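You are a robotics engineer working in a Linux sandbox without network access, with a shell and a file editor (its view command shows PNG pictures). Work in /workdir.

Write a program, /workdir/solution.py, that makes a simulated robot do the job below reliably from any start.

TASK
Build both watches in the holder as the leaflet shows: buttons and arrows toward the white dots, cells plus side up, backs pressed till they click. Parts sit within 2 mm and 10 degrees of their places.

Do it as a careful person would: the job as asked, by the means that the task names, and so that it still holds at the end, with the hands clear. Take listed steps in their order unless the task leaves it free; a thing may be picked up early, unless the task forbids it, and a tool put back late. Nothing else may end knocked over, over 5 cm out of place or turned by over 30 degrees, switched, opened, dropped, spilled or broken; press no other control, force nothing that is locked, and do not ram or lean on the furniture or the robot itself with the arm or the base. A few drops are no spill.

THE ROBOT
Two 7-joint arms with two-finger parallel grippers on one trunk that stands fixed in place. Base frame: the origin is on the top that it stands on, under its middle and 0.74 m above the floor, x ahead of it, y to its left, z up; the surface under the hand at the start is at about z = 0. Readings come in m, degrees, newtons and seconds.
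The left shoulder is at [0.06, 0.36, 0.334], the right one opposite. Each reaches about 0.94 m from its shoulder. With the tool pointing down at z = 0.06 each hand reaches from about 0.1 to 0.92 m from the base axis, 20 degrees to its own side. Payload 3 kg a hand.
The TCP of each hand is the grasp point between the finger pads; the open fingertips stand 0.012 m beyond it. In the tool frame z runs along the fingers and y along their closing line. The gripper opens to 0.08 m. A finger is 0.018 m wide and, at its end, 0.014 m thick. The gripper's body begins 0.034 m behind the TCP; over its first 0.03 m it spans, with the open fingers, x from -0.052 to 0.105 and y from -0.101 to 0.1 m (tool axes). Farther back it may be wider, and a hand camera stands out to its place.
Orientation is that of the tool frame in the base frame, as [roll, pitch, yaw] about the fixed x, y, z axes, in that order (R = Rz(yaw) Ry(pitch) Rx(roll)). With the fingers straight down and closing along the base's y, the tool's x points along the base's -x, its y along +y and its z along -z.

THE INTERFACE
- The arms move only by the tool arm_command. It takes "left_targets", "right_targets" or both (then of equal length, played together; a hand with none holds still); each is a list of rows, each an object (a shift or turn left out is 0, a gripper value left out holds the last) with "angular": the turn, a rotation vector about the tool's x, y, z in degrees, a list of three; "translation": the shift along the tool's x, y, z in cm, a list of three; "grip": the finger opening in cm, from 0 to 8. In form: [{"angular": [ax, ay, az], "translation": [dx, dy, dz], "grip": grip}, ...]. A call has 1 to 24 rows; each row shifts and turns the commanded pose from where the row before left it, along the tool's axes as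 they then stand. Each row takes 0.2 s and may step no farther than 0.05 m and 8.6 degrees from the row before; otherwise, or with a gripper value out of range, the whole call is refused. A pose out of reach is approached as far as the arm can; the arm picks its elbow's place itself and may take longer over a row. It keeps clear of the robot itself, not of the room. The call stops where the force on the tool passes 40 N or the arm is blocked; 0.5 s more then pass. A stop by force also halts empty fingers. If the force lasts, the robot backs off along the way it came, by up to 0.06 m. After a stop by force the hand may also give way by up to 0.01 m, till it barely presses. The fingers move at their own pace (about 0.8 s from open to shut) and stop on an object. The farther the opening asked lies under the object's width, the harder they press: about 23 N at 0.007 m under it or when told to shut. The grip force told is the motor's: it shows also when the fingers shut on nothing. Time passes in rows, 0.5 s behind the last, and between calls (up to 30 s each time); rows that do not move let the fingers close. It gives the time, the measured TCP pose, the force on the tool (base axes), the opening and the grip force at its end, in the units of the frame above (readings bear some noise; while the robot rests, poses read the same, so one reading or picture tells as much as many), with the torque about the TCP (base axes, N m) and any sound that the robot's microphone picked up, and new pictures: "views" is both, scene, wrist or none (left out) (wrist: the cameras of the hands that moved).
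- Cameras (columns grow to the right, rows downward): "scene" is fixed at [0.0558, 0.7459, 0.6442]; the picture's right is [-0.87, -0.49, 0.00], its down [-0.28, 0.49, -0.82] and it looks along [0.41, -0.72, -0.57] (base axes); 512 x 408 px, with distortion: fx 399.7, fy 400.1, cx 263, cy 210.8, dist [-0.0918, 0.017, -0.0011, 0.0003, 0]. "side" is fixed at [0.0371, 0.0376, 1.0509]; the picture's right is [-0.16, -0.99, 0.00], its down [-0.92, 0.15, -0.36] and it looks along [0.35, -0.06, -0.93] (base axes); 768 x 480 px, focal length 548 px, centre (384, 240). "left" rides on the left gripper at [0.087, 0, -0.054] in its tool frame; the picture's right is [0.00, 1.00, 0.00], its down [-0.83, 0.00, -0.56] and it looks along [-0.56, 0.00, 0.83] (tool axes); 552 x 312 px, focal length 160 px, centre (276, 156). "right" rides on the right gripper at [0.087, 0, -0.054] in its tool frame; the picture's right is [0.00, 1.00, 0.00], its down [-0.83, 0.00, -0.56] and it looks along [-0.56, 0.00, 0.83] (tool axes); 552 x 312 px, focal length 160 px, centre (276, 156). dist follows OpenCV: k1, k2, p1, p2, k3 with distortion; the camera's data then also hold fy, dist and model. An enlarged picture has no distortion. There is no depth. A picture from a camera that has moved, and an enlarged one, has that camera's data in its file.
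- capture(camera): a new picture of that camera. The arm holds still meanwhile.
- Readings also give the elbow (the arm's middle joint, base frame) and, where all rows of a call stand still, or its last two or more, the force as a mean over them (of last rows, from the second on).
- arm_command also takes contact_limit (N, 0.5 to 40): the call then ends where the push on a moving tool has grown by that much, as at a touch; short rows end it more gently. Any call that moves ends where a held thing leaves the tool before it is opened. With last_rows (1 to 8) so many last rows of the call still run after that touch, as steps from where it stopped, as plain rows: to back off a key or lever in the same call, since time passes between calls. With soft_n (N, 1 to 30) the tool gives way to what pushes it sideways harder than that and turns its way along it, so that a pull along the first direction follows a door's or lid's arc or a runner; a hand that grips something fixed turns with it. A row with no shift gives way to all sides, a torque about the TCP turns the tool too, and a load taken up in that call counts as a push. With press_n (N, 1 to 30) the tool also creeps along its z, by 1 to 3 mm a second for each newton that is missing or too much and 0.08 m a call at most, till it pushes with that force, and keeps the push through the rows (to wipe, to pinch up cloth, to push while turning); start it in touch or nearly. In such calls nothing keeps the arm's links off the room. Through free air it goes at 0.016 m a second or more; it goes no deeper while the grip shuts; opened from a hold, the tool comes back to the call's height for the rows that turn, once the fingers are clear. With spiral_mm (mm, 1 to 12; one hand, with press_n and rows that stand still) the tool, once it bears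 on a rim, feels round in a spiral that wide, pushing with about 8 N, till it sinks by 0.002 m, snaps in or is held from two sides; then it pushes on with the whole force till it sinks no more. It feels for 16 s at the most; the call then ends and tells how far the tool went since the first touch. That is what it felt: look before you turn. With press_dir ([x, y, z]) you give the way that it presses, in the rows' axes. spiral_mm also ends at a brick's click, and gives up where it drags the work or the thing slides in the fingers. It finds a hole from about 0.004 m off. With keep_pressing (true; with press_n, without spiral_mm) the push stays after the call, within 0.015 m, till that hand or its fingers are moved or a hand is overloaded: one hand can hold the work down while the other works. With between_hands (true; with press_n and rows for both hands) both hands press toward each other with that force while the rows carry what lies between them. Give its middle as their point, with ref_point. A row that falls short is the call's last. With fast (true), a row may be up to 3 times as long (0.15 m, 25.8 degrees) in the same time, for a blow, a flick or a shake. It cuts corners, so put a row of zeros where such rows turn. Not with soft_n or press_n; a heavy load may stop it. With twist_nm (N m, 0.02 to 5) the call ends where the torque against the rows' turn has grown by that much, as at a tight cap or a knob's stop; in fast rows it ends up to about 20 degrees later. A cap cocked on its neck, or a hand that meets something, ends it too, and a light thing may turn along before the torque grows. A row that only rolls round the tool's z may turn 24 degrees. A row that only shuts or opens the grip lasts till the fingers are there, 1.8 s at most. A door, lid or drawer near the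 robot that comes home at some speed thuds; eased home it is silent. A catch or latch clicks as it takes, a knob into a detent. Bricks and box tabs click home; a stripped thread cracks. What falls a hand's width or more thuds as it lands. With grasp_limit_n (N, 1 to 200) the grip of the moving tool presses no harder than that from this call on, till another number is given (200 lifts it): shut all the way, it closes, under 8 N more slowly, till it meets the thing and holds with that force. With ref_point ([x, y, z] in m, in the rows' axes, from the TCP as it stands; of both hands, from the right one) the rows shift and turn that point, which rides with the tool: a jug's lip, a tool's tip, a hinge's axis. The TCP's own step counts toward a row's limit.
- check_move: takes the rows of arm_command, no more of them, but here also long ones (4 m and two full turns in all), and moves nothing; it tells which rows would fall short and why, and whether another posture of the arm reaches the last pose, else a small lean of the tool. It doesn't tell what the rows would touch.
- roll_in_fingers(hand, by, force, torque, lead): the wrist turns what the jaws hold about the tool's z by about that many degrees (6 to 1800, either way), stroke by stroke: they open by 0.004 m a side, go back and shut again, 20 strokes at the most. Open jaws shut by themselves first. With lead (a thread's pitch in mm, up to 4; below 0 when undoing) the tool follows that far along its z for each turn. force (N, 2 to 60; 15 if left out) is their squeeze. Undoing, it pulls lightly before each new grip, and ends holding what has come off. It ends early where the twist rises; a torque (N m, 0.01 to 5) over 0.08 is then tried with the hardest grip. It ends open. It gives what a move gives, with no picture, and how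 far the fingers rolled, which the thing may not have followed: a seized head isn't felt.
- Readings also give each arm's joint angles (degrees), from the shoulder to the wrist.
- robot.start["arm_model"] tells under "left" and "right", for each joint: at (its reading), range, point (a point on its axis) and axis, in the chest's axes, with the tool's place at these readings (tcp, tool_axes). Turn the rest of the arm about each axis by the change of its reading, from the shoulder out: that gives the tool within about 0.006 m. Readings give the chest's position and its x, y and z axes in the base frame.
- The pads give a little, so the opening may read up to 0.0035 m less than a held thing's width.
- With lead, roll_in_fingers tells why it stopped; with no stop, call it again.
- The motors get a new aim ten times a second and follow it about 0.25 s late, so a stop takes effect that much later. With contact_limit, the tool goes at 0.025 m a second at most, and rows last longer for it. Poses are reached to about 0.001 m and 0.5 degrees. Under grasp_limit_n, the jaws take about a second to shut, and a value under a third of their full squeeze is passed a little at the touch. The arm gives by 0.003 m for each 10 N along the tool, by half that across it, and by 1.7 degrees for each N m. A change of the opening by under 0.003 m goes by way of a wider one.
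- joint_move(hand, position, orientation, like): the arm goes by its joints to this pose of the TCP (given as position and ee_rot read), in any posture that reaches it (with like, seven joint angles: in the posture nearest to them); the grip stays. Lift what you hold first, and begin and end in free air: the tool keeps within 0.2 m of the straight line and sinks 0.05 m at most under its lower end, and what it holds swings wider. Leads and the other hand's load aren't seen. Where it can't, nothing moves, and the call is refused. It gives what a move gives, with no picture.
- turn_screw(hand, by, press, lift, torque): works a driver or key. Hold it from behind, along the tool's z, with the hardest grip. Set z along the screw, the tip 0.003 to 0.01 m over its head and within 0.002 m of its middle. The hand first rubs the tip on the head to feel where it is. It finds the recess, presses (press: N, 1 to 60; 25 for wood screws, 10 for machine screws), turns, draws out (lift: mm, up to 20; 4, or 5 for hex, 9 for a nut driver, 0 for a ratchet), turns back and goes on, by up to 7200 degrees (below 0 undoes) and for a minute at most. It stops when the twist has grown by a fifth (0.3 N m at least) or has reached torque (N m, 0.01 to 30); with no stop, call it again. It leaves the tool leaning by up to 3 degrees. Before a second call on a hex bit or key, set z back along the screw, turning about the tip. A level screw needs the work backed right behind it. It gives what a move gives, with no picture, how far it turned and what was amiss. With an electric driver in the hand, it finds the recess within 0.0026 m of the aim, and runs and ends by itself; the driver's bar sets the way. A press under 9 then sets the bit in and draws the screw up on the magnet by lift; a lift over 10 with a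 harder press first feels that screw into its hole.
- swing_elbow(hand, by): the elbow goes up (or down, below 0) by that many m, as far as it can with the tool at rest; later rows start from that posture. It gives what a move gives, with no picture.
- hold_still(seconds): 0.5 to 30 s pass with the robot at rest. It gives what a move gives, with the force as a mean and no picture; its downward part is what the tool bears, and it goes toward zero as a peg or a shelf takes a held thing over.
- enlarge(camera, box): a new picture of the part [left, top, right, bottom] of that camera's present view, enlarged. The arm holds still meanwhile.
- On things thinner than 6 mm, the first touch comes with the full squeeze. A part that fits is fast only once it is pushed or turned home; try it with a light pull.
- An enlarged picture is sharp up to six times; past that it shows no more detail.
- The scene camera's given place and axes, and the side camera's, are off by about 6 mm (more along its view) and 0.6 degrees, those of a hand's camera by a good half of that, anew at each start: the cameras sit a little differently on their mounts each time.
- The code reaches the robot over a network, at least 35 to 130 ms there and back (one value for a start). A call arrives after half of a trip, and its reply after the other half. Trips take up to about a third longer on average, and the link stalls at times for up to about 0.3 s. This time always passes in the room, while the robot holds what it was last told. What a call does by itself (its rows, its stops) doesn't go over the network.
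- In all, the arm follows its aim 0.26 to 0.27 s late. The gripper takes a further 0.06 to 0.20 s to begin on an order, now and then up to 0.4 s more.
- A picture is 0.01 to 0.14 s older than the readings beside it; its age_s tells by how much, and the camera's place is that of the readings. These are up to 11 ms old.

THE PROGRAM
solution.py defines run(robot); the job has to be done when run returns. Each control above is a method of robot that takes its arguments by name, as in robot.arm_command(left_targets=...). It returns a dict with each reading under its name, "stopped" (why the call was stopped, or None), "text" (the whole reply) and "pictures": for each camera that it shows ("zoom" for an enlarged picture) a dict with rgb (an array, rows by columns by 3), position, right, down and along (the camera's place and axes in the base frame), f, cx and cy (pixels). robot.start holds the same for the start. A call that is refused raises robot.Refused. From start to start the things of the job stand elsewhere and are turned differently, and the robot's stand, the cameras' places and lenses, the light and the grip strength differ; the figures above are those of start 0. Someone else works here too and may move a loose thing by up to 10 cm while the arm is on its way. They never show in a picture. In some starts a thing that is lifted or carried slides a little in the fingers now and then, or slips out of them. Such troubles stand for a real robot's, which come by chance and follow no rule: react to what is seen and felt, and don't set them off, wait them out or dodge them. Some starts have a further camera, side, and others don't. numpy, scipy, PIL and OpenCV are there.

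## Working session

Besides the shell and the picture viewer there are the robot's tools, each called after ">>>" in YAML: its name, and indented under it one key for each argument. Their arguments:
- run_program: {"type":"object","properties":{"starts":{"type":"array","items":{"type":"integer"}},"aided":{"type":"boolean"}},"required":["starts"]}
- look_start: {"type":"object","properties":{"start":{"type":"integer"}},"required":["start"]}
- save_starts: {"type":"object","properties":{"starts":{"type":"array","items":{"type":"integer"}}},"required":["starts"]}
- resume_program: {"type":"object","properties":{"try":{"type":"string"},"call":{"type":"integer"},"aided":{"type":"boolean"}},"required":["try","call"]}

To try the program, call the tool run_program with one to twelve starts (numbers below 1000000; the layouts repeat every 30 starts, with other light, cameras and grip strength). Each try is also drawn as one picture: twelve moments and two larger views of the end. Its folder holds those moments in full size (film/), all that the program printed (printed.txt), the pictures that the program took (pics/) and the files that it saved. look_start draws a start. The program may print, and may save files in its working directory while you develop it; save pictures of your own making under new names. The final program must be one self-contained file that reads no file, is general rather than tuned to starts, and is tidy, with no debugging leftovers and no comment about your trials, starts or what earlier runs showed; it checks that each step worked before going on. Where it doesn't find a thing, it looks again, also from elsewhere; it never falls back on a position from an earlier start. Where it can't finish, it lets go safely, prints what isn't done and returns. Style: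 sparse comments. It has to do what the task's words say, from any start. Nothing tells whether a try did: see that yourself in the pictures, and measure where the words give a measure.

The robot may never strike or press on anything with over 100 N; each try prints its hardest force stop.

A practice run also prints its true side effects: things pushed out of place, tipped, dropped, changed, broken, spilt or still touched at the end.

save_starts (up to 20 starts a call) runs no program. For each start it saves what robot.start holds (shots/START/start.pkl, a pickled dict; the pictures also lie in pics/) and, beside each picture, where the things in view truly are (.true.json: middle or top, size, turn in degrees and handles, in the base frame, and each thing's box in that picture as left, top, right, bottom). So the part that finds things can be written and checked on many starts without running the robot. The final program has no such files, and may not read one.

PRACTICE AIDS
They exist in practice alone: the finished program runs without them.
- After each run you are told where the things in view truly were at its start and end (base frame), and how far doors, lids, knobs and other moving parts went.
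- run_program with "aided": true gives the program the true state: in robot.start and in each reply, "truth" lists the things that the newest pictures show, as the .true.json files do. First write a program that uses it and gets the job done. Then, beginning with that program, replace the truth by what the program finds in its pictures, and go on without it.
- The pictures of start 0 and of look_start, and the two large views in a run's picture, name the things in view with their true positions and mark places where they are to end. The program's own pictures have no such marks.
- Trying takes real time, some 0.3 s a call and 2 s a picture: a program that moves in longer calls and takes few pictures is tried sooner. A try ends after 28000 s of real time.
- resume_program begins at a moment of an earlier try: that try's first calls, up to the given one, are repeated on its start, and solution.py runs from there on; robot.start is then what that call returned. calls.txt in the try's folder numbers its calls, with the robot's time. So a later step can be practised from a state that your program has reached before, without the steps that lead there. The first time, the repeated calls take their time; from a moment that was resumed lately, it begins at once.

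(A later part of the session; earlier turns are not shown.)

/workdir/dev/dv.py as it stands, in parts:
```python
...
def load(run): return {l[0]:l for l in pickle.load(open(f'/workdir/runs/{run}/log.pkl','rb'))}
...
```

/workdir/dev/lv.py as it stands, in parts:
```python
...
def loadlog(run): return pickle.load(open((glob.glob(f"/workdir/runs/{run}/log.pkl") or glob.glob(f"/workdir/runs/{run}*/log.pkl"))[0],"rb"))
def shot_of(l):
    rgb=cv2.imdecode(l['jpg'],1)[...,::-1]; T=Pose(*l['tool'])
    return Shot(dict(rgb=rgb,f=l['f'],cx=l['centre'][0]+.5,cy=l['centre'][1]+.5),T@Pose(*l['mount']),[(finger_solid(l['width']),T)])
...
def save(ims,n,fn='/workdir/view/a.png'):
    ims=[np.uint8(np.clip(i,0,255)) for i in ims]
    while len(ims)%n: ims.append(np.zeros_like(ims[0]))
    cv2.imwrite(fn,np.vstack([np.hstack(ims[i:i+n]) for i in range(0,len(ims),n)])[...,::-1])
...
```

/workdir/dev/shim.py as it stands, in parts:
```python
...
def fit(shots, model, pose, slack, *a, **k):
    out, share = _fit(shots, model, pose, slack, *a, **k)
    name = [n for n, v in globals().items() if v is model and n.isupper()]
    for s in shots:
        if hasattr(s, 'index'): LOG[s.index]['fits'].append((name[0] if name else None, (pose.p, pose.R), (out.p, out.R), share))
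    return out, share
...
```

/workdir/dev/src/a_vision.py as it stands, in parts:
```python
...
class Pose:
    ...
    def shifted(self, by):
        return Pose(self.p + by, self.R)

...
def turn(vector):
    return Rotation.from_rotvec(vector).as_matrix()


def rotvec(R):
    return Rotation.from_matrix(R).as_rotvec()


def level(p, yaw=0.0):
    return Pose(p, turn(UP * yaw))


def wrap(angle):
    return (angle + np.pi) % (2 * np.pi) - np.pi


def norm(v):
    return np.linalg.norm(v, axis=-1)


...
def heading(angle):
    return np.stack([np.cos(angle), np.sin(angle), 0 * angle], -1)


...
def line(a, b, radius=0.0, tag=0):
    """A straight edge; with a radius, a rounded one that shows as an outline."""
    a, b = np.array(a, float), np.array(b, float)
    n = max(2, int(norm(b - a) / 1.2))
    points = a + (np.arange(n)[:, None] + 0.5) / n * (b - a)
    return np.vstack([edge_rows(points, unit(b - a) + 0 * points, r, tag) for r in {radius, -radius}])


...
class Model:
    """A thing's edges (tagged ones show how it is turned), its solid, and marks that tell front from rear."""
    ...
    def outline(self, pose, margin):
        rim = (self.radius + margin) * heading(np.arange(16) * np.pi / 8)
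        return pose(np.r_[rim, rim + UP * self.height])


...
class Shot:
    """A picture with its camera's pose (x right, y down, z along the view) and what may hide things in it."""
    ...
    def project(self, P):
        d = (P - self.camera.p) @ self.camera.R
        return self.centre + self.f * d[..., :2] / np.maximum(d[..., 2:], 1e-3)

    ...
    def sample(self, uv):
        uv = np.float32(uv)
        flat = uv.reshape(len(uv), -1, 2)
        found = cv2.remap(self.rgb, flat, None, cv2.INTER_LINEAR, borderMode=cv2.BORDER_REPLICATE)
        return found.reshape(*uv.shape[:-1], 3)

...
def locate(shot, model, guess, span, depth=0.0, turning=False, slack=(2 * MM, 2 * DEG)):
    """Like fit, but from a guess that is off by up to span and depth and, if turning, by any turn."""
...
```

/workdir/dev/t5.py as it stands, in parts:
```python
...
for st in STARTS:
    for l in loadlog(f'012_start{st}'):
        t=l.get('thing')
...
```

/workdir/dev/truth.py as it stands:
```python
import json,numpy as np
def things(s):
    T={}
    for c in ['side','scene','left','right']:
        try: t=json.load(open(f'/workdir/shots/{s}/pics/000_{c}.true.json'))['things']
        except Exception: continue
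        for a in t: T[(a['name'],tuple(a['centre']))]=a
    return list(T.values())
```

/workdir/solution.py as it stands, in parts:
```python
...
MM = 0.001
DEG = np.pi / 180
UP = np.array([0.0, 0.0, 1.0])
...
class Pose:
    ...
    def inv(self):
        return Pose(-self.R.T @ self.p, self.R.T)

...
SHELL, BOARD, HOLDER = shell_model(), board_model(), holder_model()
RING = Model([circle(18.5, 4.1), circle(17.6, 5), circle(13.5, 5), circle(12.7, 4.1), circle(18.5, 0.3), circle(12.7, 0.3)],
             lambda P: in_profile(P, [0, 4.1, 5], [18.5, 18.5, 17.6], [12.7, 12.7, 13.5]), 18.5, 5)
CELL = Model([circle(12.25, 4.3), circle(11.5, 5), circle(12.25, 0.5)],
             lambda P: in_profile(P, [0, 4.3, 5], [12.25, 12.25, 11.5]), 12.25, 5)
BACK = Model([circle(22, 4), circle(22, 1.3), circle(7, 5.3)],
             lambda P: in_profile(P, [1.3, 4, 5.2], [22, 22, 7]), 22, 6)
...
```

```bash
cd /workdir && cat > dev/src/b_hands.py <<'E'


# ---------------------------------------------------------------- hands

TIP = 12 * MM  # fingertips beyond the TCP
OPEN = 0.08
STILL = {'translation': [0, 0, 0]}
CAMERA = Pose((0.0866, 0, -0.0535), turn((0, -34.23 * DEG, 0)) @ turn(UP * 90 * DEG))


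class Trouble(Exception):
    """A step did not work out."""


def down(p, yaw, lean=0.0):
    """The tool pointing down; at yaw 0 its camera is on the robot's side and looks ahead."""
    return Pose(p, turn(UP * yaw) @ turn((0, lean + np.pi, 0)))


def finger_solid(width):
    def solid(P):
        x, y, z = np.moveaxis(P / MM, -1, 0)
        y = abs(y) - width / MM / 2
        return (abs(x) < 10) & (z < 12.5) & (y > np.where(z > -7, -0.7, 7)) & (y < 16 - 0.45 * np.minimum(z + 4, 0))
    return solid


def finger_seams(width):
    """Where the dark pads meet the bright fingers."""
    front, top = width / MM / 2 + 9.87, width / MM / 2 + 8.48
    ends = [((8.7, front, -4.8), (8.7, front, 8.8)), ((7, top, -5.8), (-7, top, -5.8))]
    edges = [line(*np.multiply(pair, (1, side, 1))) for pair in ends for side in (-1, 1)]
    return Model('fingers', edges, lambda P: np.zeros(P.shape[:-1], bool))


class Hand:
    def __init__(self, robot, name):
        self.robot, self.name, self.side = robot, name, 1 if name == 'left' else -1
        self.shoulder = np.array([0.06, 0.36 * self.side, 0])
        self.lens, self.mount = robot.start['pictures'][name], CAMERA
        self.load, self.lean, self.clicks, self.parked = None, 0.0, 0, False
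        self.read(robot.start)
        self.aim, self.sag = self.pose, np.zeros(3)

    def read(self, reply):
        turned = Rotation.from_euler('xyz', reply[f'{self.name}_ee_rot'], degrees=True)
        self.pose = Pose(reply[f'{self.name}_position'], turned.as_matrix())
        self.width, self.joints = reply[f'{self.name}_width'], np.array(reply[f'{self.name}_joint angles']) * DEG
        self.force, self.stopped = np.array(reply[f'{self.name}_force']), reply.get('stopped')
        self.clicks += any(word in str(reply.get('heard')) for word in ('snap', 'click'))

    def bearing(self, p):
        return np.arctan2(p[..., 1] - self.shoulder[1], p[..., 0] - self.shoulder[0])

    @property
    def yaw(self):
        """The yaw as in down(), with whole turns counted the way the last joint is wound."""
        wound = self.bearing(self.pose.p) + self.side * self.joints[6]
        return wound + wrap(np.arctan2(-self.pose.R[0, 1], self.pose.R[1, 1]) - wound)

    def holds(self):
        return self.load is not None and -5 * MM < self.width - 2 * self.load.model.radius < MM

    def rows(self, poses, step, swing=8 * DEG):
        rows, at = [], self.aim
        for pose in poses:
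            shift, angle = pose.p - at.p, rotvec(at.R.T @ pose.R)
            n = int(max(norm(shift) / step, norm(angle) / swing)) + 1
            rows += [{'translation': (shift @ at.R @ turn(angle * i / n) * 100 / n).tolist(),
                      'angular': (angle / n / DEG).tolist()} for i in range(n)]
            at = pose
        return rows

    def can_reach(self, poses):
        return 'fall short' not in self.robot.check_move(**{f'{self.name}_targets': self.rows(poses, 9, np.pi)})['text']

    def command(self, rows, **options):
        self.read(self.robot.arm_command(**{f'{self.name}_targets': rows}, **options))
        return not self.stopped

    def move(self, *poses, step=0.04, grip=None, **options):
        """Goes through the poses and comes to rest; tells whether it got to the last."""
        poses = [pose.shifted(self.sag) for pose in poses]
        rows = self.rows(poses, step) + [STILL] * 2
        if grip is not None:
            rows[0] = {**rows[0], 'grip': grip * 100}
        done = all(self.command(rows[i:i + 24], **options) for i in range(0, len(rows), 24))
        miss = poses[-1].p - self.pose.p
        done = done and norm(miss) < 12 * MM and norm(rotvec(self.pose.R.T @ poses[-1].R)) < 4 * DEG
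        self.aim, self.parked = poses[-1] if done else self.pose, False
        if done:
            self.sag += (0.8 if norm(miss - self.sag) > 1.5 * MM else 0.4) * (miss - self.sag)
        return done

    def go(self, *poses, **options):
        if not self.move(*poses, **options):
            raise Trouble(f'the {self.name} hand did not get through: {self.stopped or "out of reach"}')

    def lower(self, goal, across, along):
        """Creeps down onto a pose and retries till the reading agrees; tells whether the way was free."""
        for attempt in range(4):
            if attempt and not self.move(goal.shifted(3 * MM * UP)):
                return False
            if not self.move(goal, step=2 * MM, contact_limit=3):
                return False
            miss = goal.p - self.pose.p
            if norm(miss[:2]) < across and abs(miss[2]) < along:
                break
        return True

    def rise(self, height, **options):
        return self.move(Pose([*self.pose.p[:2], max(height, self.pose.p[2])], self.aim.R), **options)

    def grip(self, width):
        self.command([{'grip': width * 100}] * 2)

    def snap(self, points):
        """An enlarged picture that shows these points."""
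        wide = Shot(self.lens, self.pose @ self.mount)
        uv = wide.project(points)
        half = wide.size * np.clip((np.ptp(uv, axis=0) / wide.size).max(), 1 / 6, 1) / 2
        middle = np.clip((uv.max(0) + uv.min(0)) / 2, half, wide.size - half)
        return self.enlarge(np.rint(np.r_[middle - half, middle + half]).astype(int).tolist())

    def enlarge(self, box):
        picture = self.robot.enlarge(camera=self.name, box=box)['pictures']['zoom']
        axes = Rotation.from_matrix(np.c_[picture['right'], picture['down'], picture['along']]).as_matrix()
        self.pose = Pose(self.pose.p, axes @ CAMERA.R.T)
        return Shot(picture, self.pose @ self.mount, [(finger_solid(self.width), self.pose)])

    def calibrate(self):
        """Finds how the camera sits on the hand from the open fingers in its picture."""
        seams = finger_seams(self.width)
        points = seams.rows[:, :3]
        shot = self.snap(self.pose(np.r_[points * 1.2, points]))
        shot.screens, shot.rgb = [], 60 * np.log(shot.rgb + 10)
        g = np.arange(-10, 10.1, 0.8) * MM
        shifts = np.stack(np.meshgrid(g, g, g), -1).reshape(-1, 1, 3)
        outward = np.sign(points) * [0, 0.8 * MM, 0]
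        inner, outer = (shot.sample(shot.project(self.pose(points + k * outward + shifts))).mean(-1) for k in (-1, 1))
        guess = self.pose @ Pose(shifts[np.minimum(outer - inner, 40).mean(1).argmax(), 0])
        seen, share = fit(shot, seams, guess, (2 * MM, 0.4 * DEG), (1.0, 0.6, 0.4, 0.4))
        if share > 0.7:
            self.mount = seen.inv() @ shot.camera
        return share > 0.7
E
cat > dev/src/c_table.py <<'E'


# ---------------------------------------------------------------- the table from above

MAP_CORNER, MAP_SIZE = np.array([-0.05, -0.75, 0.015]), (750, 1500)  # one pixel a millimetre, rows along x
TILES = [[u, v, u + 220, v + 124] for u in (58, 274) for v in (0, 120)]
PAD_HEIGHT, RAIL_HEIGHT = 18 * MM, 12 * MM
LEAFLET_WIDTH, LEAFLET_HEIGHT, LEAFLET_SLOPE = 0.42, 0.27, 0.5


class Thing:
    def __init__(self, model, colour, pose):
        self.model, self.colour, self.pose = model, colour, pose


def map_point(i, j):
    return MAP_CORNER + MM * np.stack([i, j, 0 * i], -1)


def map_index(P):
    return tuple(np.moveaxis(np.clip(np.rint((P - MAP_CORNER)[..., :2] / MM), 0, np.array(MAP_SIZE) - 1).astype(int), -1, 0))


class TopView:
    """Pictures from one place, laid flat on the table. Tone is log colour, relative to the table's."""

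    def __init__(self, shots):
        self.eye = shots[0].camera.p
        tone, seen = np.zeros((*MAP_SIZE, 3), np.float32), np.zeros(MAP_SIZE, bool)
        for shot in shots:
            lens = np.array([[shot.f, 0, shot.centre[0]], [0, shot.f, shot.centre[1]], [0, 0, 1]])
            warp = lens @ shot.camera.R.T @ np.c_[(0, MM, 0), (MM, 0, 0), MAP_CORNER - self.eye]
            flat = cv2.warpPerspective(np.log(shot.rgb + 6), warp, MAP_SIZE[::-1], borderValue=(-1e4,) * 3,
                                       flags=cv2.INTER_LINEAR | cv2.WARP_INVERSE_MAP)
            inside = flat[..., 0] > 0
            tone[inside], seen[inside] = flat[inside], True
        tone[seen] -= np.median(tone[seen], axis=0)
        self.tone, self.seen = cv2.GaussianBlur(tone, (0, 0), 1), cv2.erode(np.uint8(seen), np.ones((9, 9))) > 0
        gx, gy = np.gradient(self.tone, axis=(0, 1))
        square = ((gx + 1j * gy) ** 2).mean(2) * self.seen
        self.contrast = np.sqrt(abs(square))
        self.grain = square / (self.contrast * (self.contrast + 0.03) + 1e-9)

    def rounds(self):
        """Yields a first guess for every round thing, the larger first."""
        k = np.arange(-30, 31)
        offset = k[:, None] + 1j * k
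        red, blue = (self.tone[..., c] - self.tone[..., 1] for c in (0, 2))
        tints = {'orange': red > 0.3, 'teal': (red < -0.3) & (blue > -0.2), 'green': (red < -0.25) & (blue < -0.2)}
        for radius in (21.5, 18.5, 12.3):
            band = np.exp(-((abs(offset) - radius) / 1.2) ** 2)
            kernel = band / band.sum() * np.exp(2j * np.angle(offset))
            score = cv2.filter2D(self.grain.real, -1, kernel.real) + cv2.filter2D(self.grain.imag, -1, kernel.imag)
            peaks = np.argwhere(((score > 0.3) & (score == maximum_filter(score, 25)))[30:-30, 30:-30]) + 30
            for i, j in sorted(peaks, key=lambda peak: -score[tuple(peak)]):
                def share(tint, inner, outer):
                    return tints[tint][i - 30:i + 31, j - 30:j + 31][(abs(offset) >= inner) & (abs(offset) < outer)].mean()
                colour = max('orange', 'teal', key=lambda tint: share(tint, 17, 26))
                if radius > 20 and share(colour, 17, 26) > 0.15:
                    model = PAD if share(colour, 0, 14) > 0.8 else SHELL
                elif share('green', 8, 17) > 0.3:
                    model, colour = BOARD, None
                else:
                    model, colour = BACK if radius > 20 else RING if radius > 15 else CELL, None
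                top, foot = {PAD: (PAD_HEIGHT, PAD_HEIGHT), SHELL: (0.022, 0.008)}.get(model, (0.016, RAIL_HEIGHT))
                sight = map_point(i, j) - self.eye
                yield Thing(model, colour, level([*(self.eye + sight * (top - self.eye[2]) / sight[2])[:2], foot]))

    def steps(self):
        """Where the table gives way to something brighter beyond."""
        light = self.tone.mean(2)
        near, far = np.roll(light, 3, 0), np.roll(light, -3, 0)
        return np.clip(np.minimum((far - near) / 0.25, (near + 0.6) / 0.2), 0, 1) * self.seen


class Table:
    """What several top views tell together: the leaflet's foot, with x pointing behind it, and the clutter."""

    def __init__(self, views):
        i, j = np.indices(MAP_SIZE)
        ranges = np.array([norm(map_point(i, j) - view.eye) + 9 * ~view.seen for view in views])
        contrast = np.choose(ranges.argmin(0), [view.contrast for view in views])
        self.busy = (contrast > 0.035) | (ranges.min(0) > 9)
        steps, best = np.max([view.steps() for view in views], axis=0), 0.3
        self.leaflet = level((max(map_point(*np.nonzero(view.seen))[:, 0].max() for view in views), 0, 0))
        for yaw in np.arange(-25, 25, 0.5) * DEG:
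            frame = level((0.36, 0, 0), yaw) @ Pose((0, -0.6, 0))
            warp = np.c_[frame.R[1::-1, 1::-1], (frame.p - MAP_CORNER)[1::-1] / MM]
            strip = cv2.warpAffine(steps, warp, (1200, 280), flags=cv2.INTER_LINEAR | cv2.WARP_INVERSE_MAP)
            score = uniform_filter1d(strip, round(LEAFLET_WIDTH / MM), axis=1, mode='constant')
            if score.max() > best:
                best, (i, j) = score.max(), np.unravel_index(score.argmax(), score.shape)
                self.leaflet = frame @ Pose((i * MM, j * MM, 0))


def scan(hand, things, wanted):
    """Looks over the table from where the hand is, and adds each thing that a closer picture bears out."""
    view = TopView([hand.enlarge(box) for box in TILES])
    for guess in view.rounds():
        model, p = guess.model, guess.pose.p
        room = [norm((p - other.pose.p)[:2]) - (12 * MM if other.model is PAD else other.model.radius) for other in things]
        if wanted(guess) and min(room, default=1) > 0:
            shot = hand.snap(model.outline(guess.pose, 8 * MM))
            pose, share = locate(shot, model, guess.pose, 6 * MM, 18 * MM, True, (6 * MM, 2 * DEG))
            if share > 0.6:
                things.append(Thing(model, guess.colour, pose))
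    return view
E
cat > dev/t8.py <<'E'
import sys,time; sys.path.insert(0,'dev')
from lv import *
from truth import things
ims=[]
for st in [0,1,2,7,9,10,13,14,20,22,26,27]:
    L=loadlog(f'012_start{st}'); T=[shot_of(l) for l in L if l['by'][0]=='run' and 'thing' not in l]; t0=time.time()
    V=[TopView(T[:4]),TopView(T[4:])]; tb=Table(V); tr=things(st)
    Lf=[t for t in tr if 'leaflet' in t['name']][0]; a=np.radians(Lf['yaw']); nrm=np.array([-np.sin(a),np.cos(a)]); nrm*=np.sign(nrm[0]); c=np.array(Lf['centre'][:2])-nrm*.096
    e=tb.leaflet.inv()(np.r_[c,0])*1e3; out=[]; hit=set()
    items=[(t['name'].split()[-1].replace('cover','back'),np.array(t['centre'])) for t in tr if 'holder' not in t['name']]
    items+=[('pad',np.array(t['centre'])+k*.045*heading(np.array(t['yaw']*DEG))) for t in tr if 'holder' in t['name'] for k in (1,-1)]
    for v in V:
        acc=[]
        for g in v.rounds():
            if abs(g.pose.p[1]-v.eye[1])>.3 or any(norm((g.pose.p-p)[:2])<r for p,r in acc): continue
            k=min(range(len(items)),key=lambda k:norm((items[k][1]-g.pose.p)[:2])); d=norm((items[k][1]-g.pose.p)[:2])
            if d<.012 and items[k][0]==g.model.name: acc.append((g.pose.p,min(g.model.radius,.023))); hit.add(k)
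            else: out.append(f'{g.model.name}@{items[k][0]}+{d*1e3:.0f}')
    print(st,'leaf',e[:2].round(),round(wrap(tb.leaflet.yaw-np.arctan2(nrm[1],nrm[0]))/DEG,1),'missed',[n for k,(n,p) in enumerate(items) if k not in hit and n not in('tray','leaflet')],'false',out,round(time.time()-t0,1))
    ims.append(cv2.resize(np.dstack([tb.busy[::-1,::-1]*255.]*3),None,fx=.55,fy=.55,interpolation=cv2.INTER_AREA))
save(ims[:6],2)
E
python dev/t8.py
```

```text
0 leaf [ 3. -2.] 0.5 missed [] false ['back@ring+5', 'back@ring+4', 'back@cell+46', 'back@board+44', 'back@cell+38', 'back@board+44', 'back@leaflet+112', 'ring@leaflet+145', 'ring@cell+45', 'ring@cell+43', 'ring@board+192', 'ring@board+43', 'ring@board+42', 'cell@board+181', 'cell@board+48', 'cell@cell+48', 'cell@cell+50', 'cell@back+185', 'back@back+57', 'ring@back+52', 'ring@leaflet+179', 'ring@back+54', 'ring@shell+96', 'cell@back+58', 'cell@back+33', 'cell@back+60', 'cell@pad+37', 'cell@pad+34'] 2.9
1 leaf [ 5. -1.] 0.5 missed [] false ['back@board+51', 'back@ring+47', 'back@back+51', 'back@cell+44', 'back@leaflet+131', 'back@cell+55', 'back@back+50', 'back@back+43', 'back@back+107', 'back@shell+163', 'back@leaflet+109', 'ring@board+50', 'ring@back+59', 'ring@leaflet+124', 'ring@shell+168', 'ring@back+55', 'ring@cell+53', 'ring@ring+47', 'ring@cell+46', 'ring@back+43', 'ring@back+45', 'ring@pad+39', 'cell@leaflet+165', 'cell@leaflet+124', 'cell@back+219', 'cell@back+61', 'cell@back+66', 'cell@leaflet+62', 'back@ring+3', 'back@ring+3', 'back@leaflet+67', 'back@leaflet+180', 'back@leaflet+115', 'back@board+42', 'back@cell+47', 'back@cell+38', 'back@board+45', 'back@tray+36', 'ring@leaflet+119', 'ring@leaflet+182', 'ring@leaflet+68', 'ring@leaflet+58', 'ring@board+38', 'ring@cell+44', 'ring@board+44', 'ring@cell+44', 'ring@cell+7',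 'ring@board+37', 'ring@cell+7', 'cell@leaflet+176', 'cell@leaflet+123', 'cell@leaflet+55', 'cell@cell+50'] 3.6
2 leaf [ 3. -3.] 0.0 missed [] false ['back@leaflet+73', 'back@ring+4', 'back@ring+5', 'back@leaflet+126', 'back@board+181', 'back@back+62', 'back@back+62', 'back@board+42', 'back@cell+40', 'back@pad+123', 'back@ring+39', 'back@cell+37', 'back@board+42', 'back@back+52', 'back@board+140', 'back@leaflet+18', 'back@tray+33', 'ring@board+180', 'ring@leaflet+72', 'ring@leaflet+124', 'ring@ring+42', 'ring@leaflet+64', 'ring@back+62', 'ring@back+57', 'ring@cell+41', 'ring@cell+44', 'ring@board+43', 'ring@board+40', 'ring@leaflet+13', 'ring@cell+8', 'ring@back+48', 'cell@leaflet+131', 'cell@leaflet+185', 'cell@leaflet+65', 'cell@leaflet+13', 'cell@back+17', 'cell@back+15', 'cell@leaflet+62', 'cell@leaflet+96', 'cell@cell+46', 'cell@shell+90', 'back@back+57', 'back@leaflet+179', 'back@back+49', 'ring@back+56', 'ring@back+53', 'ring@shell+40', 'ring@shell+158', 'cell@shell+133', 'cell@shell+37', 'cell@back+32', 'cell@shell+174', 'cell@shell+264', 'cell@back+59', 'cell@shell+368'] 3.2
7 leaf [6. 1.] -1.0 missed [] false ['back@ring+3', 'back@ring+3', 'back@board+46', 'back@board+41', 'back@cell+47', 'back@cell+46', 'back@cell+10', 'ring@board+39', 'ring@cell+46', 'ring@cell+44', 'ring@pad+38', 'ring@board+49', 'cell@board+159', 'cell@cell+50', 'cell@board+48', 'cell@board+45', 'back@board+48', 'back@ring+44', 'back@back+51', 'back@back+58', 'back@back+57', 'back@shell+103', 'back@back+43', 'ring@back+60', 'ring@back+60', 'ring@board+44', 'ring@cell+52', 'ring@shell+104', 'ring@board+47', 'ring@back+51', 'ring@pad+36', 'cell@back+62', 'cell@shell+121', 'cell@back+61', 'cell@back+38'] 2.8
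9 leaf [ 6. -0.] 0.5 missed [] false ['back@ring+3', 'back@ring+3', 'back@cell+46', 'back@board+40', 'back@cell+40', 'back@shell+109', 'back@board+45', 'ring@cell+45', 'ring@cell+49', 'ring@board+40', 'ring@board+43', 'ring@cell+7', 'ring@pad+39', 'cell@shell+58', 'cell@leaflet+67', 'cell@cell+50', 'back@back+51', 'back@back+51', 'ring@back+53', 'ring@pad+36', 'ring@back+109', 'ring@pad+37', 'ring@back+60', 'cell@back+33', 'cell@shell+107', 'cell@back+61', 'cell@back+60'] 3.2
10 leaf [ 7. -1.] -0.5 missed [] false ['back@back+56', 'back@back+56', 'ring@back+60', 'ring@back+56', 'ring@pad+38', 'ring@pad+37', 'ring@shell+63', 'cell@back+59', 'cell@leaflet+85', 'cell@shell+37', 'cell@back+34', 'cell@back+60', 'cell@pad+35', 'cell@pad+35', 'back@ring+2', 'back@ring+2', 'back@board+43', 'back@board+44', 'back@cell+10', 'back@cell+40', 'back@cell+47', 'ring@board+41', 'ring@board+41', 'ring@cell+50', 'ring@cell+44', 'ring@cell+7', 'cell@leaflet+162', 'cell@leaflet+122', 'cell@pad+33', 'cell@cell+25'] 2.6
13 leaf [ 4. -1.] 0.5 missed [] false ['back@back+57', 'back@back+57', 'back@back+43', 'back@shell+138', 'ring@leaflet+82', 'ring@back+54', 'ring@back+56', 'ring@pad+36', 'ring@pad+35', 'cell@shell+147', 'cell@back+60', 'cell@leaflet+117', 'cell@back+342', 'back@ring+4', 'back@ring+3', 'back@leaflet+75', 'back@leaflet+13', 'back@leaflet+127', 'back@board+189', 'back@board+39', 'back@cell+39', 'back@cell+46', 'back@cell+40', 'back@board+43', 'back@board+143', 'back@ring+40', 'back@board+148', 'ring@leaflet+125', 'ring@board+191', 'ring@leaflet+12', 'ring@leaflet+73', 'ring@leaflet+38', 'ring@board+38', 'ring@cell+43', 'ring@board+224', 'ring@cell+45', 'ring@shell+126', 'ring@board+40', 'ring@pad+38', 'ring@pad+36', 'ring@leaflet+109', 'ring@ring+38', 'cell@leaflet+132', 'cell@leaflet+186',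 'cell@leaflet+13', 'cell@leaflet+66', 'cell@board+203', 'cell@cell+50', 'cell@board+46'] 3.1
14 leaf [9. 2.] 0.5 missed [] false ['back@back+55', 'back@back+58', 'ring@back+54', 'ring@back+56', 'ring@pad+37', 'cell@leaflet+82', 'cell@back+61', 'cell@back+35', 'cell@back+34', 'back@ring+2', 'back@ring+2', 'back@board+42', 'back@cell+44', 'back@board+43', 'back@cell+48', 'ring@board+39', 'ring@cell+47', 'ring@board+42', 'ring@leaflet+105', 'ring@cell+47', 'ring@shell+127', 'ring@pad+38', 'cell@shell+164', 'cell@pad+32', 'cell@ring+34', 'cell@leaflet+115', 'cell@cell+26'] 3.2
20 leaf [ 5. -0.] 0.0 missed [] false ['back@ring+2', 'back@ring+4', 'back@board+145', 'back@leaflet+108', 'back@cell+10', 'back@cell+40', 'back@board+43', 'back@cell+39', 'back@board+177', 'back@leaflet+59', 'ring@leaflet+112', 'ring@board+150', 'ring@board+41', 'ring@cell+49', 'ring@cell+44', 'ring@leaflet+64', 'ring@pad+37', 'ring@cell+7', 'cell@board+150', 'cell@leaflet+113', 'cell@leaflet+83', 'cell@cell+48', 'cell@board+46', 'back@back+57', 'back@leaflet+103', 'back@pad+41', 'ring@pad+39', 'ring@back+54', 'ring@pad+38', 'ring@back+58', 'ring@back+108', 'cell@back+33', 'cell@leaflet+95', 'cell@back+60', 'cell@pad+32', 'cell@pad+34', 'cell@back+60'] 2.8
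22 leaf [ 1. -0.] 0.0 missed [] false ['back@leaflet+98', 'back@back+162', 'back@leaflet+105', 'back@leaflet+83', 'back@back+56', 'back@back+56', 'back@leaflet+111', 'back@leaflet+195', 'ring@leaflet+98', 'ring@leaflet+135', 'ring@leaflet+46', 'ring@leaflet+80', 'ring@back+51', 'ring@leaflet+181', 'ring@back+56', 'ring@leaflet+112', 'ring@pad+38', 'ring@pad+38', 'ring@leaflet+49', 'ring@back+111', 'ring@leaflet+209', 'cell@leaflet+72', 'cell@leaflet+97', 'cell@leaflet+133', 'cell@leaflet+113', 'cell@leaflet+66', 'cell@leaflet+203', 'cell@leaflet+175', 'cell@leaflet+73', 'cell@back+59', 'cell@leaflet+42', 'cell@leaflet+44', 'cell@leaflet+20', 'cell@pad+33', 'back@ring+3', 'back@ring+3', 'back@leaflet+110', 'back@pad+154', 'back@leaflet+126', 'back@board+46', 'back@cell+42', 'back@leaflet+35', 'back@leaflet+63', 'back@cell+46', 'back@board+39', 'back@board+45', 'back@ring+39', 'back@cell+12', 'back@ring+40', 'ring@pad+157', 'ring@leaflet+116', 'ring@leaflet+32', 'ring@leaflet+69', 'ring@cell+43', 'ring@cell+45', 'ring@leaflet+59', 'ring@cell+7', 'ring@board+40', 'ring@board+275', 'ring@ring+36', 'ring@pad+132', 'ring@board+43', 'ring@board+273', 'cell@pad+149', 'cell@leaflet+118', 'cell@leaflet+54', 'cell@leaflet+99', 'cell@leaflet+160', 'cell@leaflet+144', 'cell@leaflet+180', 'cell@leaflet+27', 'cell@leaflet+111', 'cell@leaflet+131', 'cell@board+251', 'cell@leaflet+53', 'cell@pad+31', 'cell@cell+56', 'cell@pad+33'] 3.4
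26 leaf [7. 1.] -0.5 missed [] false ['back@back+59', 'back@back+50', 'back@back+47', 'ring@back+57', 'ring@leaflet+92', 'ring@back+53', 'ring@leaflet+118', 'cell@leaflet+113', 'cell@leaflet+87', 'cell@back+62', 'cell@leaflet+66', 'cell@leaflet+129', 'cell@leaflet+117', 'cell@leaflet+88', 'back@ring+3', 'back@ring+2', 'back@board+37', 'back@cell+49', 'back@cell+41', 'back@leaflet+111', 'back@board+44', 'back@board+167', 'back@pad+39', 'back@board+248', 'back@leaflet+141', 'ring@cell+45', 'ring@cell+48', 'ring@leaflet+115', 'ring@board+38', 'ring@leaflet+179', 'ring@cell+4', 'ring@pad+36', 'ring@board+42', 'ring@cell+5', 'ring@ring+43', 'cell@leaflet+172', 'cell@leaflet+119', 'cell@cell+52', 'cell@leaflet+89', 'cell@cell+51', 'cell@board+44', 'cell@leaflet+121', 'cell@pad+37'] 3.4
27 leaf [ 5. -0.] 0.0 missed [] false ['back@board+51', 'back@ring+48', 'back@back+55', 'back@back+58', 'back@cell+49', 'back@shell+51', 'ring@back+60', 'ring@back+55', 'ring@cell+51', 'ring@board+50', 'ring@ring+46', 'cell@back+39', 'cell@leaflet+83', 'cell@back+59', 'cell@back+68', 'cell@shell+27', 'back@ring+3', 'back@ring+4', 'back@board+46', 'back@board+43', 'back@cell+41', 'back@cell+47', 'ring@board+43', 'ring@board+40', 'ring@pad+36', 'ring@cell+8', 'ring@cell+8', 'ring@cell+50', 'ring@cell+39', 'cell@cell+24', 'cell@leaflet+165', 'cell@cell+23', 'cell@board+251', 'cell@leaflet+104'] 2.7
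```

View /workdir/view/a.png

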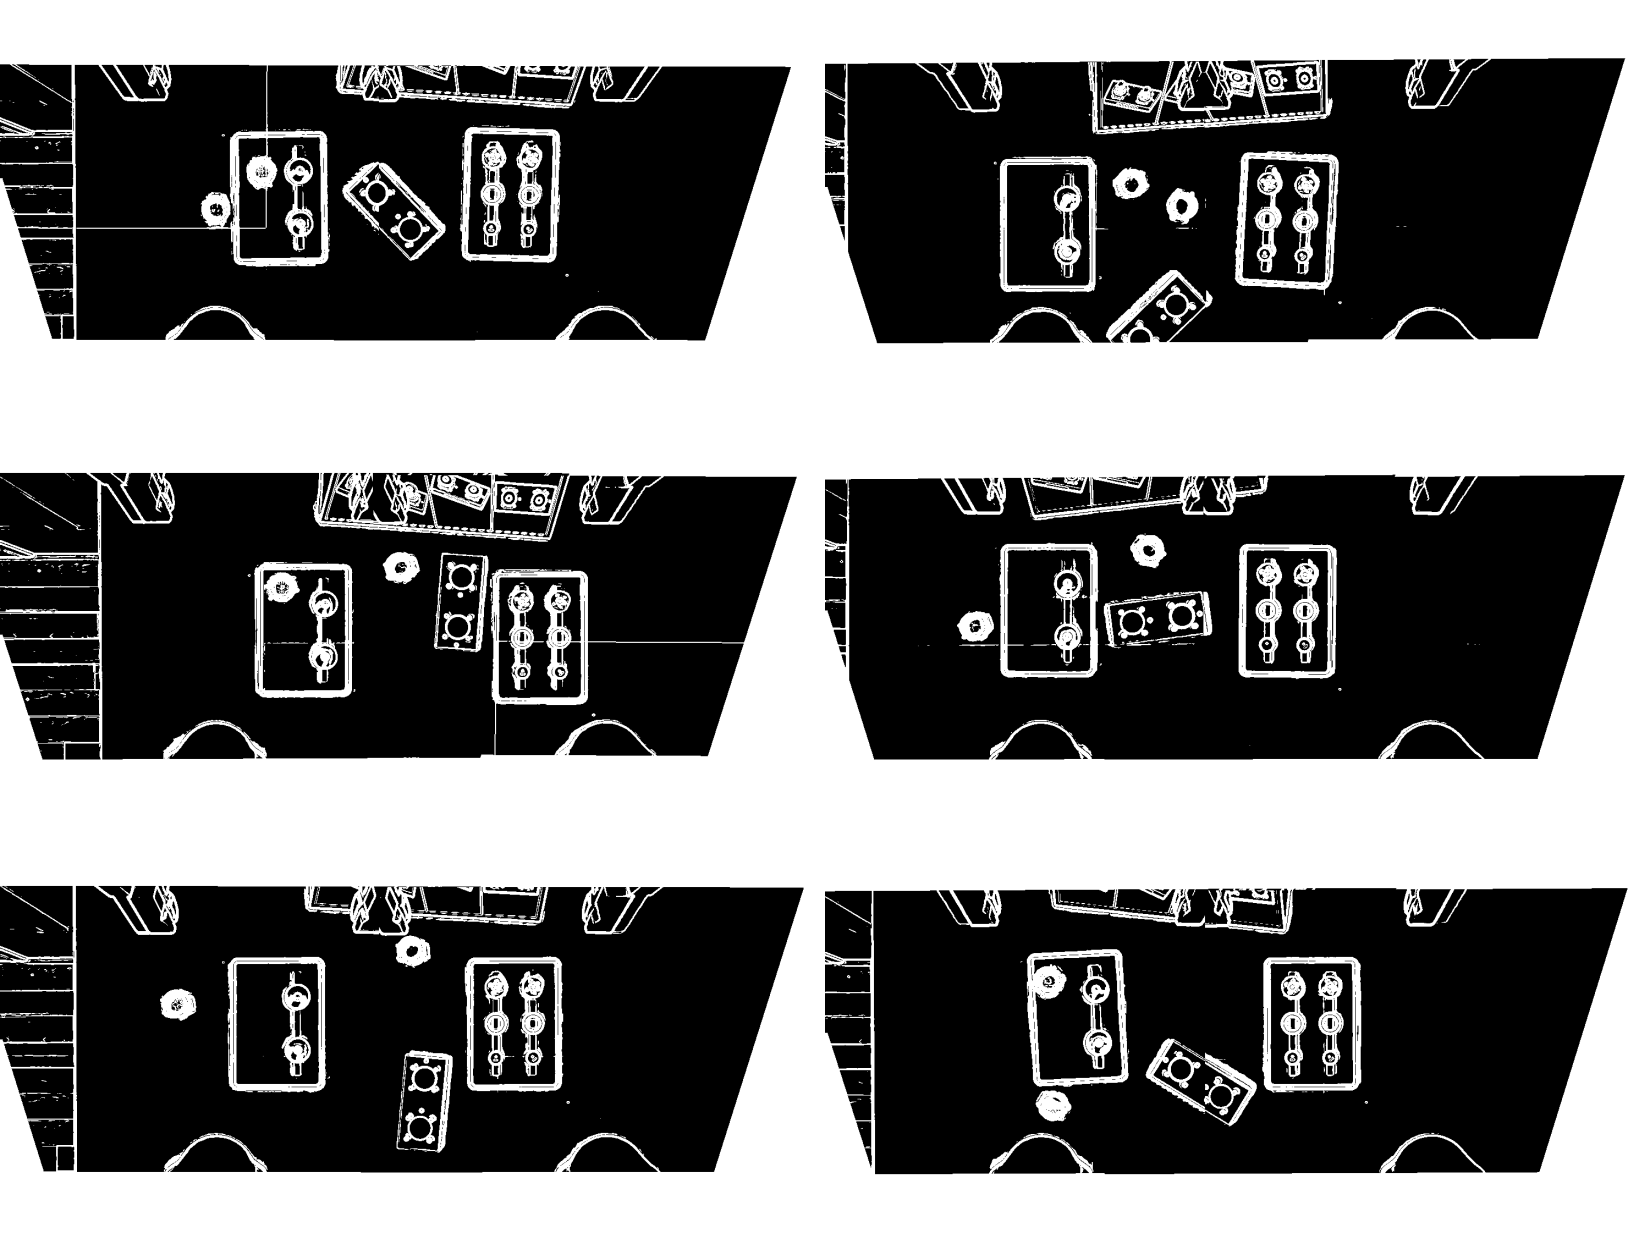

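```bash
cd /workdir && python - <<'E'
s=open('dev/src/c_table.py').read()
s=s.replace('''        tone, seen = np.zeros((*MAP_SIZE, 3), np.float32), np.zeros(MAP_SIZE, bool)
        for shot in shots:
''','''        tone, source = np.zeros((*MAP_SIZE, 3), np.float32), np.zeros(MAP_SIZE, np.uint8)
        for number, shot in enumerate(shots, 1):
''')
s=s.replace('''            tone[inside], seen[inside] = flat[inside], True
        tone[seen] -= np.median(tone[seen], axis=0)
        self.tone, self.seen = cv2.GaussianBlur(tone, (0, 0), 1), cv2.erode(np.uint8(seen), np.ones((9, 9))) > 0
        gx, gy = np.gradient(self.tone, axis=(0, 1))
        square = ((gx + 1j * gy) ** 2).mean(2) * self.seen
''','''            tone[inside], source[inside] = flat[inside], number
        tone[source > 0] -= np.median(tone[source > 0], axis=0)
        self.tone, self.seen = cv2.GaussianBlur(tone, (0, 0), 1), cv2.erode(source, np.ones((9, 9))) > 0
        seams = cv2.morphologyEx(source, cv2.MORPH_GRADIENT, np.ones((3, 3))) > 0
        gx, gy = np.gradient(self.tone, axis=(0, 1))
        square = ((gx + 1j * gy) ** 2).mean(2) * self.seen * ~seams
''')
a=s.index('    def rounds('); b=s.index('    def steps(')
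s=s[:a]+'''    def rounds(self, least):
        """Yields a first guess for every thing that is at least so round, the larger first."""
        k = np.arange(-30, 31)
        offset = k[:, None] + 1j * k
        for radius in (21.5, 18.5, 12.3):
            band = np.exp(-((abs(offset) - radius) / 1.2) ** 2)
            kernel = band / band.sum() * np.exp(2j * np.angle(offset))
            score = cv2.filter2D(self.grain.real, -1, kernel.real) + cv2.filter2D(self.grain.imag, -1, kernel.imag)
            peaks = np.argwhere(((score > least) & (score == maximum_filter(score, 25)))[30:-30, 30:-30]) + 30
            for i, j in sorted(peaks, key=lambda peak: -score[tuple(peak)]):
                model, colour = classify(self.tone[i - 30:i + 31, j - 30:j + 31], abs(offset), radius)
                if model:
                    top, foot = {PAD: (PAD_HEIGHT, PAD_HEIGHT), SHELL: (0.022, 0.008)}.get(model, (0.016, RAIL_HEIGHT))
                    sight = map_point(i, j) - self.eye
                    yield Thing(model, colour, level([*(self.eye + sight * (top - self.eye[2]) / sight[2])[:2], foot]))

'''+s[b:]
s=s.replace('''class TopView:''','''def classify(tone, r, radius):
    """The model and colour that a round patch suggests."""
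    def mean(values, inner, outer):
        return values[(r >= inner) & (r < outer)].mean()
    light, red, blue = tone.mean(2), tone[..., 0] - tone[..., 1], tone[..., 2] - tone[..., 1]
    if radius > 20:
        for colour, tinted in (('orange', red > 0.3), ('teal', (red < -0.3) & (blue > -0.2))):
            if mean(tinted, 17, 26) > 0.2:
                return PAD if mean(tinted, 0, 14) > 0.8 else SHELL, colour
        found = BACK if mean(light, 9, 20) > max(-0.35, mean(light, 0, 6) + 0.15) else None
    elif radius > 15:
        green = mean((red < -0.25) & (blue < -0.2), 8, 17) > 0.3
        found = BOARD if green else RING if mean(light, 14, 17) > max(0, mean(light, 0, 11) + 0.1) else None
    else:
        found = CELL if mean(light, 0, 10) > max(-0.2, mean(light, 14, 17) + 0.1) else None
    return found, None


class TopView:''')
s=s.replace('def scan(hand, things, wanted):','def scan(hand, things, wanted, least):').replace('view.rounds():','view.rounds(least):')
open('dev/src/c_table.py','w').write(s)
s=open('dev/t8.py').read()
s=s.replace('v.rounds()','v.rounds(float(sys.argv[1]))').replace("if abs(g.pose.p[1]","if tb.leaflet.inv()(g.pose.p)[0]>-.015 or abs(g.pose.p[1]").replace("'false',out,","'false',len(out),out[:4],").replace('tb=Table(V)','tb=Table(V)')
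open('dev/t8.py','w').write(s)
E
python dev/t8.py .5 | cut -d' ' -f1,6- ; python dev/t8.py .3 | cut -d' ' -f1,6- | cut -c1-150
```

```text
0 0.5 missed [] false 2 ['back@ring+5', 'back@ring+4'] 3.8
1 0.5 missed ['pad'] false 1 ['back@ring+3'] 4.3
2 0.0 missed [] false 0 [] 3.6
7 missed [] false 2 ['back@ring+3', 'back@ring+3'] 3.1
9 0.5 missed [] false 1 ['back@ring+3'] 4.0
10 -0.5 missed [] false 2 ['back@ring+2', 'back@ring+3'] 3.7
13 0.5 missed [] false 1 ['back@ring+3'] 3.7
14 missed [] false 2 ['back@ring+2', 'back@ring+2'] 2.6
20 0.0 missed [] false 2 ['back@ring+2', 'back@ring+4'] 2.4
22 0.0 missed [] false 1 ['back@ring+3'] 4.1
26 missed [] false 2 ['back@ring+3', 'back@ring+3'] 2.9
27 0.0 missed [] false 2 ['back@ring+3', 'back@ring+4'] 3.0
0 0.5 missed [] false 3 ['back@ring+5', 'back@ring+4', 'cell@back+60'] 3.2
1 0.5 missed [] false 1 ['back@ring+3'] 4.0
2 0.0 missed [] false 5 ['back@ring+4', 'back@ring+4', 'cell@back+17', 'cell@back+15'] 3.5
7 missed [] false 2 ['back@ring+3', 'back@ring+3'] 2.9
9 0.5 missed [] false 2 ['back@ring+3', 'back@ring+3'] 3.5
10 -0.5 missed [] false 2 ['back@ring+2', 'back@ring+3'] 3.1
13 0.5 missed [] false 3 ['cell@back+60', 'back@ring+3', 'back@ring+4'] 3.4
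14 missed [] false 3 ['back@ring+2', 'back@ring+2', 'cell@pad+32'] 2.5
20 0.0 missed [] false 4 ['back@ring+2', 'back@ring+4', 'cell@back+60', 'cell@pad+32'] 3.3
22 0.0 missed [] false 3 ['cell@back+59', 'back@ring+3', 'back@ring+3'] 3.3
26 missed [] false 4 ['back@ring+3', 'back@ring+3', 'cell@cell+52', 'cell@pad+37'] 3.6
27 0.0 missed [] false 2 ['back@ring+3', 'back@ring+4'] 2.9
```

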